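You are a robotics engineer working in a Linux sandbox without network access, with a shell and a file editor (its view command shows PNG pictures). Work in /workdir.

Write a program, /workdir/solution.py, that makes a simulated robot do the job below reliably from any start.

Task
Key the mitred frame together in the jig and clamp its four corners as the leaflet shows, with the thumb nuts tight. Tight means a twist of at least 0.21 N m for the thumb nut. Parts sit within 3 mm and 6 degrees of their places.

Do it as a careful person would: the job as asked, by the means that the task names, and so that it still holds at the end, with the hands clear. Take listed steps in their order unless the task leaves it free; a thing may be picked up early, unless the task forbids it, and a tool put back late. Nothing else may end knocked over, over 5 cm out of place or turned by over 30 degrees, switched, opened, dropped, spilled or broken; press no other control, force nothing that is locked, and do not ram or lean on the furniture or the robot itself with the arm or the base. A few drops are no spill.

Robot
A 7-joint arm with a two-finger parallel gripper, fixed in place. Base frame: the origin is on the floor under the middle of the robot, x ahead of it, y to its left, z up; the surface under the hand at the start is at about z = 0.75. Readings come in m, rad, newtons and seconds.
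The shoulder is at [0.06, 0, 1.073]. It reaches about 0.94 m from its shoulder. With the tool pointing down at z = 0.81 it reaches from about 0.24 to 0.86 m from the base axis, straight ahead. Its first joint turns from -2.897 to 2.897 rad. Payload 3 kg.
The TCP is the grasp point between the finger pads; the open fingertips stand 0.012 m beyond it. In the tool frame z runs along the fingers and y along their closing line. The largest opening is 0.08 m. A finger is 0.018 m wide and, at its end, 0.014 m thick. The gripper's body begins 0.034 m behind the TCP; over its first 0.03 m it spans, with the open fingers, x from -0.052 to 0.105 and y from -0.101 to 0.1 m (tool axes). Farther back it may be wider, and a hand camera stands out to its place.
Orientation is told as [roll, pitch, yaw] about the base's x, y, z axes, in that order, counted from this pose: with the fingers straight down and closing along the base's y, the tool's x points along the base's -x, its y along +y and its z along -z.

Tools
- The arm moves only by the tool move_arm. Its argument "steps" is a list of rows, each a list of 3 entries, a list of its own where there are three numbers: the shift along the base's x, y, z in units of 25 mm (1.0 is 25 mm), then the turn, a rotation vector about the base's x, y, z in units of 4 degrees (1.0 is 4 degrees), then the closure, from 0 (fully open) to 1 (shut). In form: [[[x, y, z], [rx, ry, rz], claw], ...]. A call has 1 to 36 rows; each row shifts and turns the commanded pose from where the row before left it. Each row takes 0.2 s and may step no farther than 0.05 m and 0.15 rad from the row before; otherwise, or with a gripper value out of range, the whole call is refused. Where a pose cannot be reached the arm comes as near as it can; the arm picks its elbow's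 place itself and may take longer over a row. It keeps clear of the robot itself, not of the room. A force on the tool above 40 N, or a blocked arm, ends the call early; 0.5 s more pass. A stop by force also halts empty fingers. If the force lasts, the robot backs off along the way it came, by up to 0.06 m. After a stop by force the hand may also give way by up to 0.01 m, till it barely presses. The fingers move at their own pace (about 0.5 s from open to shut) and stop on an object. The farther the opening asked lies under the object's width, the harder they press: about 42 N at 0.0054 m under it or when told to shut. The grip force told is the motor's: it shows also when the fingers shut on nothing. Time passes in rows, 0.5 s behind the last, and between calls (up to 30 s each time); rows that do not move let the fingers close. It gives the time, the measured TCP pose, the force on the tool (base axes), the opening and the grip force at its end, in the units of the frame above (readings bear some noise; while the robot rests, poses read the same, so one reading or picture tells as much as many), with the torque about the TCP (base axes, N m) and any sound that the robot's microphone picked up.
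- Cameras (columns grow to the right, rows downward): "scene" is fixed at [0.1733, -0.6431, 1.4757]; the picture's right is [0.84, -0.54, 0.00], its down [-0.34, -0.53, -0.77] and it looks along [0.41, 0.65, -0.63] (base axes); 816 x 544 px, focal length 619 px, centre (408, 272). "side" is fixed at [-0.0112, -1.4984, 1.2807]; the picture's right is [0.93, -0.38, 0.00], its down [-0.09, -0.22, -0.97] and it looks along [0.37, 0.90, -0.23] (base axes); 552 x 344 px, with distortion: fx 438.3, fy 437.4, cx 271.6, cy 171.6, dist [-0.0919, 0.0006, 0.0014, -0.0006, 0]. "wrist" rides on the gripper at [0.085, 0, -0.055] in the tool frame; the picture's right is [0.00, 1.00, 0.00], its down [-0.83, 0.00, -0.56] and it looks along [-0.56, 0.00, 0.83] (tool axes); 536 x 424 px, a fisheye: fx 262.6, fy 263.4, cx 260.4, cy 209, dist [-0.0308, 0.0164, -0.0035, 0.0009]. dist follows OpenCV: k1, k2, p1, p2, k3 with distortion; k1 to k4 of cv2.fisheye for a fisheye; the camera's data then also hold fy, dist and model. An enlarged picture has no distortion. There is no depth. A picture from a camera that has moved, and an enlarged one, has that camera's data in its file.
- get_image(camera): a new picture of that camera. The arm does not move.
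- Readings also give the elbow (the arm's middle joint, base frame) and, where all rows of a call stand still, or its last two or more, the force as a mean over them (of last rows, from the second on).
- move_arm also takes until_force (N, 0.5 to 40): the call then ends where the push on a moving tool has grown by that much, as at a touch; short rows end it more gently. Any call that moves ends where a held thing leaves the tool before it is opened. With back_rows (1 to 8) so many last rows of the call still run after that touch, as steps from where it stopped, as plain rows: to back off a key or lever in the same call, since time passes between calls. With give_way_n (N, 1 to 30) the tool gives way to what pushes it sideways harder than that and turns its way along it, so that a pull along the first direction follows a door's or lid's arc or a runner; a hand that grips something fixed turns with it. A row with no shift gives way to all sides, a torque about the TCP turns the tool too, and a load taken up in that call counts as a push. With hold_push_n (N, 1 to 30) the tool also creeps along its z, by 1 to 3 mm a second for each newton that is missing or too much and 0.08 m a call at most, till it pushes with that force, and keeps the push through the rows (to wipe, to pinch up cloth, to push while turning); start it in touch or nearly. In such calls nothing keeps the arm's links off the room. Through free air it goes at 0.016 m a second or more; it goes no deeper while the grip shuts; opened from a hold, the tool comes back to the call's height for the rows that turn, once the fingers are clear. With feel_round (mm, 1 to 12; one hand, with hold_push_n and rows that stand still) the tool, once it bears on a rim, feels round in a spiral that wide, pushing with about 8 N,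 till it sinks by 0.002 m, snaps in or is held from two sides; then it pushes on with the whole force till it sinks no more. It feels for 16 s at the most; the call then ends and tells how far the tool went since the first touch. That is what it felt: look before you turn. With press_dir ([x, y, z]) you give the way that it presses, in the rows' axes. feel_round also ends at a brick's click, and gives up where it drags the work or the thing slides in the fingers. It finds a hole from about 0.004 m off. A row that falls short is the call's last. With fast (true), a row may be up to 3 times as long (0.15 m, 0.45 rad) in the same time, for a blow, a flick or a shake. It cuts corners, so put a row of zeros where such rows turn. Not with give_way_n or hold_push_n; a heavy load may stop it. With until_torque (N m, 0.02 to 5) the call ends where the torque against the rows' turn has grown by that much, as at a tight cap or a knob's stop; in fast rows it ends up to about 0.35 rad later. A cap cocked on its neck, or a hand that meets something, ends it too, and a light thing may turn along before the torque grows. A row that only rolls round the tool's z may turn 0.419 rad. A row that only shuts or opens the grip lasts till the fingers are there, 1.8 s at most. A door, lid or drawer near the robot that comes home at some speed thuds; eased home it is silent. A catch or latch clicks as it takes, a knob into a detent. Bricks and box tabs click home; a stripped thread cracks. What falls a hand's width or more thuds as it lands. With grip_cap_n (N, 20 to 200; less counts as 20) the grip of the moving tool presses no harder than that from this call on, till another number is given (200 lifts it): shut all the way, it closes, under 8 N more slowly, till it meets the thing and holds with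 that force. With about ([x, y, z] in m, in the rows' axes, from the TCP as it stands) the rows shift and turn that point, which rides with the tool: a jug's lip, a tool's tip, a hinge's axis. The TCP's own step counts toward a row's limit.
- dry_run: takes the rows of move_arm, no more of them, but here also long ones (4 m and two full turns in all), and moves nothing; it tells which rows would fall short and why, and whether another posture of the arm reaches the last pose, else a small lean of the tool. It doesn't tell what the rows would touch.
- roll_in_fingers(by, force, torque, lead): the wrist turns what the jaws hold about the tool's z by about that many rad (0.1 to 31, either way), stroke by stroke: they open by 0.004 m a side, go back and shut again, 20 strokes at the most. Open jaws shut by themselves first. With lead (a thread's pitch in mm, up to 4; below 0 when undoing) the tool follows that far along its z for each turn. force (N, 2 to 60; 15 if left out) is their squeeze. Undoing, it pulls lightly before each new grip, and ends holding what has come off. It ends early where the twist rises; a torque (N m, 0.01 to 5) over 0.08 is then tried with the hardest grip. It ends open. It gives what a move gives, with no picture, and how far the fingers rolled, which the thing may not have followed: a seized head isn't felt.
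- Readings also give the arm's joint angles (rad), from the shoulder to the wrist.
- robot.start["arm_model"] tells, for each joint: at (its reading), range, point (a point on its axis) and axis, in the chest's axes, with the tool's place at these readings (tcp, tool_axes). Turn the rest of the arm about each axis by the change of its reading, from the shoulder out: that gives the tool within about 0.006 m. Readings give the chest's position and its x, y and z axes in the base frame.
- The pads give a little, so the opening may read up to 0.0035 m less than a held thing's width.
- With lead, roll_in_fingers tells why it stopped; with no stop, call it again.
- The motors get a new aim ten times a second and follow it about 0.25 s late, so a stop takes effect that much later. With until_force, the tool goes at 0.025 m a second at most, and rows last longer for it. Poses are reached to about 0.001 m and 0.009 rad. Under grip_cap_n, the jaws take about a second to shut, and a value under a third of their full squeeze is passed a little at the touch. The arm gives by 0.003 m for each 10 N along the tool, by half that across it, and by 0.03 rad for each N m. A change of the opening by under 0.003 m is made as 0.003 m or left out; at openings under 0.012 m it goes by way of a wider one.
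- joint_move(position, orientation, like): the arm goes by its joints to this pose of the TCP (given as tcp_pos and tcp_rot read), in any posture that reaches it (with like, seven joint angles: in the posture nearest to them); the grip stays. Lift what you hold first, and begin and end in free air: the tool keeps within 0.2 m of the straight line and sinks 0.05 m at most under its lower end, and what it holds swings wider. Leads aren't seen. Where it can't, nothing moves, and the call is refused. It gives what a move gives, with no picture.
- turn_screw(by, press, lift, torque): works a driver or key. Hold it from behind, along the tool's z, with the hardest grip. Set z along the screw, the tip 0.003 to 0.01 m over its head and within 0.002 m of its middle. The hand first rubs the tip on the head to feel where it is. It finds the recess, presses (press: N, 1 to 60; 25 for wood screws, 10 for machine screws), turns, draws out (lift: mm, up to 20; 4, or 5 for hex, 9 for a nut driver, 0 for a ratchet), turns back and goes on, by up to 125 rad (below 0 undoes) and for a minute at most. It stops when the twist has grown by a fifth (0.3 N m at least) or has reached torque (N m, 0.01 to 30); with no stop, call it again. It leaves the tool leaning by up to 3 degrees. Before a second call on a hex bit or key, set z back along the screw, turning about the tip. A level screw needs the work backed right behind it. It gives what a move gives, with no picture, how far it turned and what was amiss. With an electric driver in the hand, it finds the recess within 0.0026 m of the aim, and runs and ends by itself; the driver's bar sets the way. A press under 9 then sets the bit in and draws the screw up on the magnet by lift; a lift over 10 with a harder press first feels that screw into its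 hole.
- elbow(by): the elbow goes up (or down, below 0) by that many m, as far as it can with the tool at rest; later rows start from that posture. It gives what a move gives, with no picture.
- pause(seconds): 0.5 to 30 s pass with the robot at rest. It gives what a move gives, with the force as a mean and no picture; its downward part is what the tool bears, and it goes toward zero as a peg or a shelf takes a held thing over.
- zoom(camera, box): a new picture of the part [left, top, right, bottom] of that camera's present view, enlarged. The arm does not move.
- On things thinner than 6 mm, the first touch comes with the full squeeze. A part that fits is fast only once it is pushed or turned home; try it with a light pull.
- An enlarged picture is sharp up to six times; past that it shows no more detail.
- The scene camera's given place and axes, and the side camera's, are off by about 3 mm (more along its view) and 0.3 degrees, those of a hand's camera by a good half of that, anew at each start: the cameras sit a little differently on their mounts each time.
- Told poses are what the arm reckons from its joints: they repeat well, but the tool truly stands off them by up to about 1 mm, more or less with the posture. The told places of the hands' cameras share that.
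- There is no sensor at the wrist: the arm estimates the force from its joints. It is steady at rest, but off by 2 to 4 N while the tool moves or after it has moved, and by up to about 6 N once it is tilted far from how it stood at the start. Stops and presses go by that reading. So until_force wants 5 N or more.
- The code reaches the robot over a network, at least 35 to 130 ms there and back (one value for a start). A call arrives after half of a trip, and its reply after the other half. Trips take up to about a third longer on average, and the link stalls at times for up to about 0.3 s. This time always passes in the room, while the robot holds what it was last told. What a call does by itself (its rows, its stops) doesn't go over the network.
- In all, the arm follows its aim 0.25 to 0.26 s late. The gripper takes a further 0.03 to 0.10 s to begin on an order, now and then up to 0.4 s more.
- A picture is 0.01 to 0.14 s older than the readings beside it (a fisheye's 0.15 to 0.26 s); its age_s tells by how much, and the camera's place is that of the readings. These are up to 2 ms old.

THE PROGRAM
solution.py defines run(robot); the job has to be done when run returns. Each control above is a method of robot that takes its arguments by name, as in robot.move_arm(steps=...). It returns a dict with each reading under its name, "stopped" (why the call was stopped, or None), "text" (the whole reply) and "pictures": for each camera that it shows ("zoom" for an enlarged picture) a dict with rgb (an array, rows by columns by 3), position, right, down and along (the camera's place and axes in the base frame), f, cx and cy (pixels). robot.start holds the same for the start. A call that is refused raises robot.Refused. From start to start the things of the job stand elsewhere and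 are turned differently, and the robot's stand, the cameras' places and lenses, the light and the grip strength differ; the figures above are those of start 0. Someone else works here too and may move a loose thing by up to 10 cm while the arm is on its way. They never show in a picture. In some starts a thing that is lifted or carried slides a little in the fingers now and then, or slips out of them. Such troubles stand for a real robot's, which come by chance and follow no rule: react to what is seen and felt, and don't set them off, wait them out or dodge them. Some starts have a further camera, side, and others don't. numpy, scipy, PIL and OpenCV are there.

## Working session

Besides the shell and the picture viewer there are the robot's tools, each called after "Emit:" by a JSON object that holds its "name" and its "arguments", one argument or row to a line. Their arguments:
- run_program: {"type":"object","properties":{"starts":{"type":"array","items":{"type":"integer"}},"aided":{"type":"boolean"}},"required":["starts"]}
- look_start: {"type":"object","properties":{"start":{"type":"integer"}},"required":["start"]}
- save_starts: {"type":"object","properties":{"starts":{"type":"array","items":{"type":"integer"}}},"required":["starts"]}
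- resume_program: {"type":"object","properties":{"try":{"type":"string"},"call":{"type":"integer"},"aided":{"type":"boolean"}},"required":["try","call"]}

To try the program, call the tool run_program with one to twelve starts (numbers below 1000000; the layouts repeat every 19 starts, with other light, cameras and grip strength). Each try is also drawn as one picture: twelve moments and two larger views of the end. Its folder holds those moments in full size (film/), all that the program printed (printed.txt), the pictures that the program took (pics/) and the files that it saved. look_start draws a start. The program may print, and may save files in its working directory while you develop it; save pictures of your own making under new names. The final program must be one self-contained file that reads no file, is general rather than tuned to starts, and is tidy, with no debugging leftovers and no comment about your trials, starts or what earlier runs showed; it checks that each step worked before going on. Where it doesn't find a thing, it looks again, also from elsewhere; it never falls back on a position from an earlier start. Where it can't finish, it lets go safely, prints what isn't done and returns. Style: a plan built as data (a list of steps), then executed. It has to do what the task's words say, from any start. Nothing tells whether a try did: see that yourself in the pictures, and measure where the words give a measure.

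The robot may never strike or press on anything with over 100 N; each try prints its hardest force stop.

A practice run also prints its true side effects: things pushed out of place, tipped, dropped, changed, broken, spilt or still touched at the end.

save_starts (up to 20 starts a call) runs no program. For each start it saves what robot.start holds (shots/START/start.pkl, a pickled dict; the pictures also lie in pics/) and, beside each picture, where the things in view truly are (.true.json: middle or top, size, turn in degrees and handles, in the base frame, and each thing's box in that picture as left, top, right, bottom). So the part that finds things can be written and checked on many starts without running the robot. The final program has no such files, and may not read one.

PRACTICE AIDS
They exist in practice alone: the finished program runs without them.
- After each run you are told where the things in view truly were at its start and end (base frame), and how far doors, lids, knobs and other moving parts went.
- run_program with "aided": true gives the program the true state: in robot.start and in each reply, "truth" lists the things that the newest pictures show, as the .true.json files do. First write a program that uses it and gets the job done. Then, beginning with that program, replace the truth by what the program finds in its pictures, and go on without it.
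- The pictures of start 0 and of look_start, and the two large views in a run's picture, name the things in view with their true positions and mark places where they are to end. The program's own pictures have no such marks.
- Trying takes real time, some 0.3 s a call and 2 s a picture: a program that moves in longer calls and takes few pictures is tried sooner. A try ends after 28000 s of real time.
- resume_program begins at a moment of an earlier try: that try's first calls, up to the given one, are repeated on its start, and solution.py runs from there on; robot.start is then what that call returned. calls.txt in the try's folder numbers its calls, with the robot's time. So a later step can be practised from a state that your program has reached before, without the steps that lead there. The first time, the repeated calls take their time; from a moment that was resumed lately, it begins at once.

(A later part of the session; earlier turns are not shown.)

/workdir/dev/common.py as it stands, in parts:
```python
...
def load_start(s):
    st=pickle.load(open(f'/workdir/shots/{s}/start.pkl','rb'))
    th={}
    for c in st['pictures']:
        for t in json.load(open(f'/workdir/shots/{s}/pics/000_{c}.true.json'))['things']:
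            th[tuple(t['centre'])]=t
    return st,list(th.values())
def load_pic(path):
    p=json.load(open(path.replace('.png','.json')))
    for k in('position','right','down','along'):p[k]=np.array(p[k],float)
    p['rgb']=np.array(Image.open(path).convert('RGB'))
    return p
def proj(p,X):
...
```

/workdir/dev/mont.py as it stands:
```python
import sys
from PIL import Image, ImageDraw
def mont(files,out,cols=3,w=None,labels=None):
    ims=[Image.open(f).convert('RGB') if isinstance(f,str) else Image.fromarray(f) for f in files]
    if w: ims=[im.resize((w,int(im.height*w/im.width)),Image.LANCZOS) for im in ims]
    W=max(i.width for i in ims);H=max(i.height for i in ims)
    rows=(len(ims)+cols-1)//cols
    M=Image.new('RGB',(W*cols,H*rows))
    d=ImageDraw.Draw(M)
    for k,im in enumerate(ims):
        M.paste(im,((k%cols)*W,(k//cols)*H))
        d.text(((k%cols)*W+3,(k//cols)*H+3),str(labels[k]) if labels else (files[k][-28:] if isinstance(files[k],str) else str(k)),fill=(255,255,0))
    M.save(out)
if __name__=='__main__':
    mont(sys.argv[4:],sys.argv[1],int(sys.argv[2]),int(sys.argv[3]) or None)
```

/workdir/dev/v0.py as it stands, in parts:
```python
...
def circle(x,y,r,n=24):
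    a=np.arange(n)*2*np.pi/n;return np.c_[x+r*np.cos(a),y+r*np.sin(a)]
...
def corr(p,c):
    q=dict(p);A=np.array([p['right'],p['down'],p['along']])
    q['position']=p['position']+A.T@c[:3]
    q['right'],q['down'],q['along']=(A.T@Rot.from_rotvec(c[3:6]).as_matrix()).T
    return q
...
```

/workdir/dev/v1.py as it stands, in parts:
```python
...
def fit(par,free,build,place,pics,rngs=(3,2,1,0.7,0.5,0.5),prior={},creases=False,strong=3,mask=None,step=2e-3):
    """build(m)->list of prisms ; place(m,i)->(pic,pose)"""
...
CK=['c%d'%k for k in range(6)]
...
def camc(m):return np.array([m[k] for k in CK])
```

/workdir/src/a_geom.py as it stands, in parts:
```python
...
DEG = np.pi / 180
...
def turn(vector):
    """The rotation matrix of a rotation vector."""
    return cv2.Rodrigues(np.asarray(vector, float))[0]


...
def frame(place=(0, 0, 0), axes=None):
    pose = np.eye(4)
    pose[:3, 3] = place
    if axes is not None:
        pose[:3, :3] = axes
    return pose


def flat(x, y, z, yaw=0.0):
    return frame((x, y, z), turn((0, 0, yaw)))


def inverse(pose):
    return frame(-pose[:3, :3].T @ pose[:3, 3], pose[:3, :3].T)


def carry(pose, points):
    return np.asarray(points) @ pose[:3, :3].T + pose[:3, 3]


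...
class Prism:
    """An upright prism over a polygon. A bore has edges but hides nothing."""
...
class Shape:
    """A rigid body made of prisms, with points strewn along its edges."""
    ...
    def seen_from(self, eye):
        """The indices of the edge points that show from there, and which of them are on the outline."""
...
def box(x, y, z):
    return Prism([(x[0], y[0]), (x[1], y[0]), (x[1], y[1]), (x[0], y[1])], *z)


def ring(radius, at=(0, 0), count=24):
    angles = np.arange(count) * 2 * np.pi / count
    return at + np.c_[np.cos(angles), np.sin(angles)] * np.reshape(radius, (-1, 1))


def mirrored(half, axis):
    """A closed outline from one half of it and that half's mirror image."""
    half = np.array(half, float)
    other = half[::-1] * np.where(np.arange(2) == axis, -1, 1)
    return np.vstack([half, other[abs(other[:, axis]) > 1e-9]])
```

```bash
cd /workdir/dev; cat > m3.py <<'EOF'
from v1 import *
from common import *
from scipy.optimize import least_squares
np.set_printoptions(precision=3,suppress=True,linewidth=160)
# leaflet corners from the white patch in the scene picture
def quad(p):
    im=p['rgb'].astype(float);g=im.min(2)
    return g
out=[]
for s in range(19):
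    st,T=load_start(s);p=st['pictures']['scene']
    hsv=cv2.cvtColor(p['rgb'],cv2.COLOR_RGB2HSV)
    m=((hsv[...,2]>135)&(hsv[...,1]<60)).astype(np.uint8)
    m=cv2.morphologyEx(m,cv2.MORPH_CLOSE,np.ones((5,5)))
    u=proj(p,[0.94,0.12,0.88]).astype(int)
    n,lab=cv2.connectedComponents(m);w=lab[u[1]-20:u[1]+20,u[0]-20:u[0]+20];k=np.bincount(w[w>0]).argmax()
    c=max(cv2.findContours((lab==k).astype(np.uint8),cv2.RETR_EXTERNAL,cv2.CHAIN_APPROX_NONE)[0],key=len)
    q=cv2.approxPolyN(cv2.convexHull(c),4).reshape(-1,2)+0.5
    def corners(x):
        P=np.array([[0,x[4]/2,0],[0,-x[4]/2,0],[x[5]*np.sin(x[3]),-x[4]/2,x[5]*np.cos(x[3])],[x[5]*np.sin(x[3]),x[4]/2,x[5]*np.cos(x[3])]])
        return carry(flat(x[0],x[1],0.753,x[2]),P)
    x0=np.array([0.86,0.12,0,0.5,0.42,0.3]);u0=proj(p,corners(x0))
    q=min((np.roll(qq,r,0) for qq in(q,q[::-1]) for r in range(4)),key=lambda a:((a-u0)**2).sum())
    r=least_squares(lambda x:(proj(p,corners(x))-q).ravel(),x0)
    x=r.x;print(s,'x %.3f y %.3f yaw %.1f lean %.1f w %.3f h %.3f'%(x[0],x[1],x[2]/DEG,x[3]/DEG,x[4],x[5]),'res %.1f'%abs(r.fun).max())
def ray(p,u):
    a=(u[0]-p['cx'])/p['f'];b=(u[1]-p['cy'])/p['f'];return a*p['right']+b*p['down']+p['along']
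st,T=load_start(0);p=st['pictures']['scene'];q=st['pictures']['side']
def hit(p,u,z):r=ray(p,u);return p['position']+r*(z-p['position'][2])/r[2]
print('table corner',hit(p,(414,94),0.75),hit(p,(80,180),0.75),hit(p,(815,410),0.75))
mont([cv2.resize(q['rgb'],None,fx=1.5,fy=1.5,interpolation=cv2.INTER_CUBIC),p['rgb'],load_start(17)[0]['pictures']['scene']['rgb'],load_start(4)[0]['pictures']['scene']['rgb']],'/workdir/viz/a.png',2)
EOF
python3 m3.py
```

```text
0 x 0.961 y -0.170 yaw 81.5 lean 12.9 w 0.701 h 0.482 res 64.0
1 x 0.880 y -0.039 yaw 0.8 lean 29.3 w 0.423 h 0.304 res 0.4
2 x 0.878 y 0.088 yaw 1.7 lean 19.0 w 0.435 h 0.316 res 12.5
3 x 0.881 y 0.068 yaw -1.1 lean 29.7 w 0.422 h 0.302 res 0.8
4 x 0.851 y 0.035 yaw -4.6 lean 34.4 w 0.479 h 0.278 res 7.5
5 x 0.844 y 0.073 yaw 7.1 lean 30.3 w 0.421 h 0.301 res 0.2
6 x 0.856 y -0.040 yaw -3.4 lean 28.8 w 0.426 h 0.301 res 1.1
7 x 0.917 y -0.075 yaw 0.4 lean 17.7 w 0.434 h 0.302 res 13.4
8 x 0.872 y -0.003 yaw -4.4 lean 8.0 w 0.471 h 0.315 res 19.0
9 x 0.883 y -0.100 yaw -1.1 lean 29.7 w 0.420 h 0.301 res 0.5
10 x 0.883 y 0.037 yaw -0.4 lean 30.0 w 0.428 h 0.304 res 0.4
11 x -0.132 y 0.737 yaw 0.2 lean 105.6 w 1.497 h 2.088 res 43.0
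12 x 0.870 y 0.142 yaw 2.6 lean 29.1 w 0.418 h 0.301 res 0.2
13 x 0.860 y 0.035 yaw -1.8 lean 29.2 w 0.426 h 0.302 res 0.2
14 x 0.842 y 0.010 yaw -2.8 lean 27.5 w 0.423 h 0.303 res 1.8
15 x 0.879 y 0.039 yaw -0.9 lean 30.1 w 0.421 h 0.304 res 0.3
16 x 0.876 y 0.117 yaw -0.1 lean 29.9 w 0.420 h 0.301 res 0.2
17 x 0.850 y 0.172 yaw -4.6 lean 32.6 w 0.433 h 0.306 res 1.9
18 x 0.880 y 0.161 yaw 1.2 lean 30.0 w 0.420 h 0.300 res 0.2
table corner [1.093 0.776 0.75 ] [0.198 0.782 0.75 ] [ 0.979 -0.478  0.75 ]
```

View /workdir/viz/a.png

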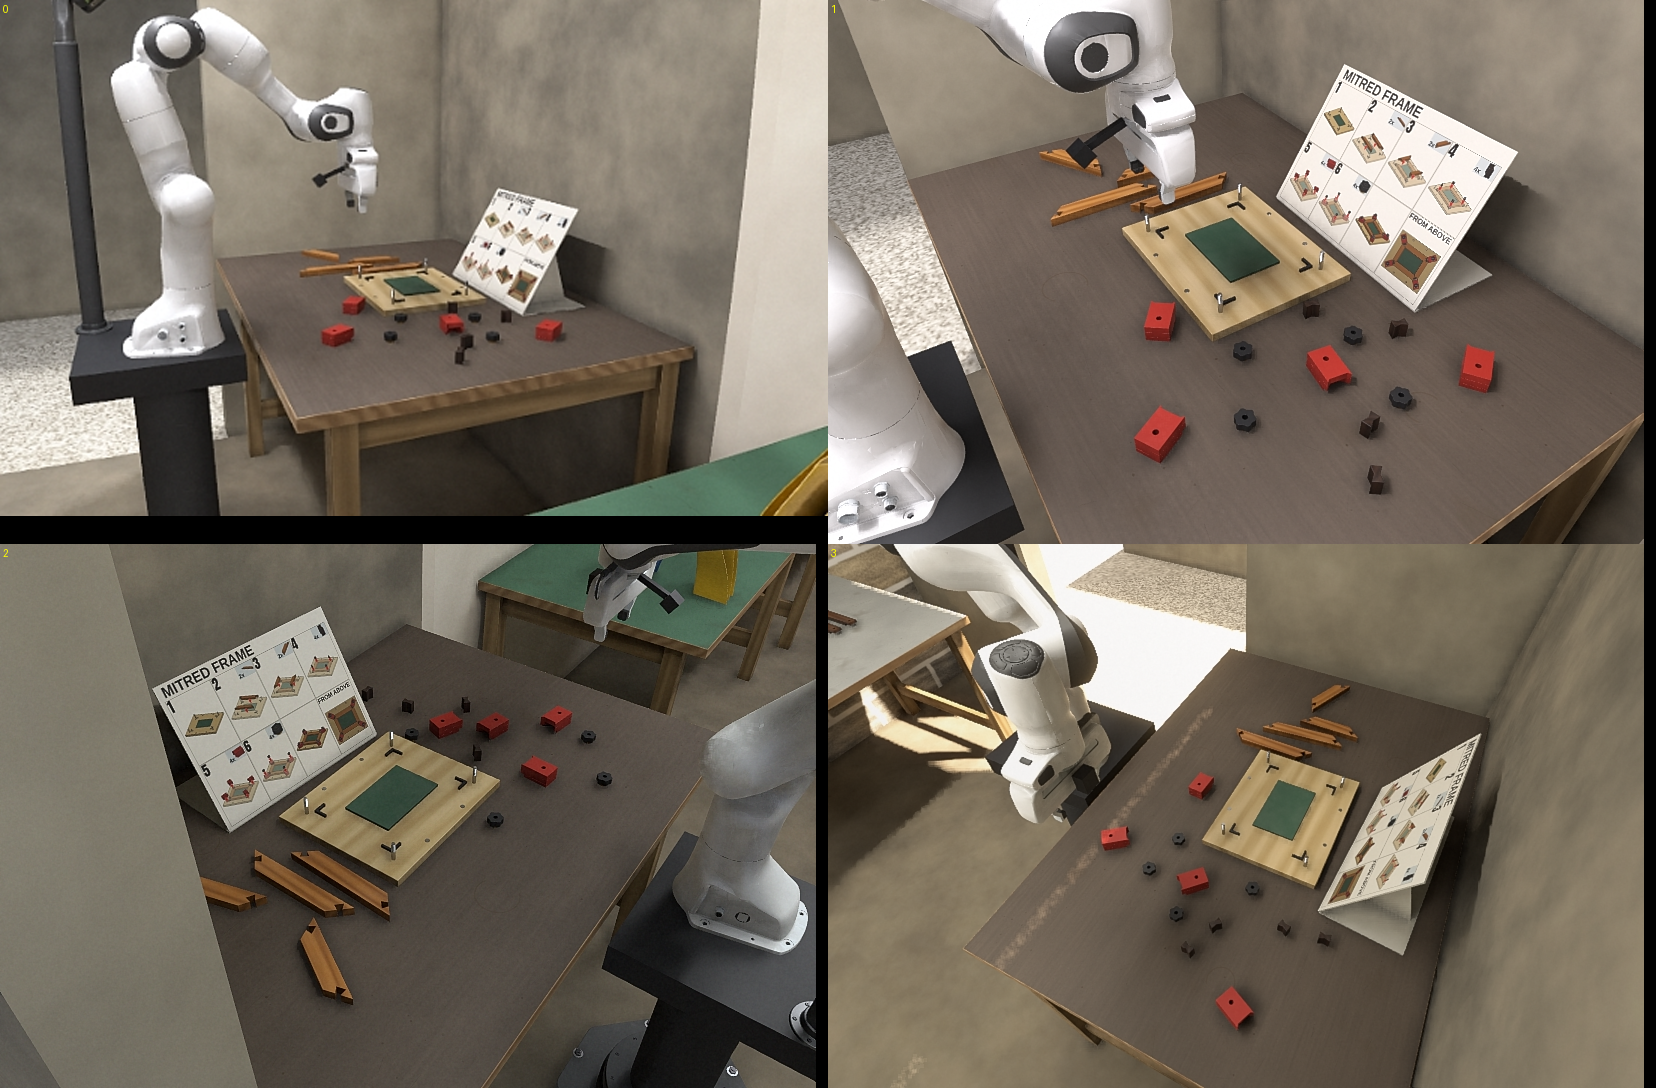

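```bash
cd /workdir/dev; cat > m4.py <<'EOF'
from v1 import *
from common import *
np.set_printoptions(precision=4,suppress=True,linewidth=160)
def ray(p,u):
    a=(u[0]-p['cx'])/p['f'];b=(u[1]-p['cy'])/p['f'];return a*p['right']+b*p['down']+p['along']
st,T=load_start(0);p=st['pictures']['scene'];q=st['pictures']['side']
def inter(p,u,q,v):
    a=ray(p,u)[:2];b=ray(q,v)[:2];t=np.linalg.solve(np.c_[a,-b],(q['position']-p['position'])[:2]);return p['position'][:2]+a*t[0]
print('corner',inter(p,(385,60),q,(293,100)),'partition edge',inter(p,(46,90),q,(135,100)))
# overlay of a hand model
def hand(w):
    B=[box((-.032,.032),(-.102,.102),(-.105,-.036)),box((-.052,-.03),(-.02,.02),(-.10,-.04)),box((.072,.108),(-.016,.016),(-.088,-.044))]
    for s in(1,-1):
        B+=[box((-.009,.009),sorted((s*w/2,s*(w/2+.014))),(-.009,.012)),box((-.0105,.0105),sorted((s*(w/2+.007),s*(w/2+.027))),(-.036,-.018))]
    return B
d='/workdir/runs/005_start0/pics/'
R0=np.diag([-1.,1,-1]);ims=[]
def draw(p,T,B):
    im=p['rgb'].copy();S=Shape(B,1e-3);idx,o=S.seen_from(carry(inverse(T),p['position']))
    for a in proj(p,carry(T,S.points[idx])):
        if abs(a).max()<3000:cv2.circle(im,(int(a[0]*8-4),int(a[1]*8-4)),6,(0,255,0),-1,cv2.LINE_AA,3)
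    return im
for f,yaw in(('068',-32.4),('073',57.6),('074',57.6)):
    ims.append(draw(load_pic(d+f+'_zoom.png'),frame((0.45,-0.21,1.0),turn((0,0,yaw*DEG))@R0),hand(0.08)))
t=np.arctan2(0.085,0.125);M=frame((0.085,0,-0.055),np.array([[0,1,0],[-np.cos(t),0,-np.sin(t)],[-np.sin(t),0,np.cos(t)]]).T)
for f,w in(('077',0.04),('084',0.0)):
    p=load_pic(d+f+'_zoom.png');T=frame(p['position'],np.array([p['right'],p['down'],p['along']]).T)@inverse(M)
    ims.append(draw(corr(p,np.array([1.1,.88,1.93,7.5,2.15,-2.68])*1e-3),T,hand(w)))
    if w:ims.append(draw(p,T,hand(w)))
mont(ims,'/workdir/viz/a.png',3,660)
# hold-down layers
C=dict(zip(CK,[1.1,.88,1.93,7.5,2.15,-2.68]))
pics=[load_pic(f'/workdir/runs/004_start0/pics/{k:03d}_zoom.png') for k in(27,30)]
def hold(m):
    def lay(t,e,lo,hi):return Prism(mirrored([(-m['a'],m['w']),(t,m['w']),e],1),lo,hi)
    return [lay(m['t'],(m['e'],m['w']-m['t']+m['e']),m['z2'],m['h']),lay(m['t2'],(m['t2']-m['w'],0),m['z1'],m['z2']),lay(m['t1'],(m['t1']-m['w'],0),0,m['z1']),Prism(ring(m['b']),0,m['h'],bore=True)]
def place(m,i):return corr(pics[i],camc(m)),flat(m['x'],m['y'],m['z'],m['yaw'])
par=dict(C,x=458.6,y=42.4,z=750.4,yaw=926,a=21,w=20,t=42,e=37.5,t2=42,t1=34.5,z1=7,z2=18,h=30,b=4.75)
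par,o=fit(par,['x','y','z','yaw','a','w','t','e','t2','t1','z1','b'],hold,place,pics,rngs=(1.5,1.5,1,0.7,0.5,0.4),prior=dict(z=(750,.5)),creases=True,strong=1.5,step=1e-3)
p=load_pic('/workdir/runs/002_start0/pics/008_zoom.png')
mont(o+[cv2.resize(p['rgb'][270:530,140:400],None,fx=2.06,fy=2.06,interpolation=cv2.INTER_CUBIC)],'/workdir/viz/b.png',3)
EOF
python3 m4.py
```

```text
corner [1.2067 1.1308] partition edge [0.2026 0.9717]
med res mm 0.063 n 719 {'x': 458.94, 'y': 42.87, 'z': 750.45, 'yaw': 926.85, 'a': 21.86, 'w': 19.83, 't': 41.35, 'e': 36.97, 't2': 41.62, 't1': 32.5, 'z1': 7.31, 'b': 4.69}
```

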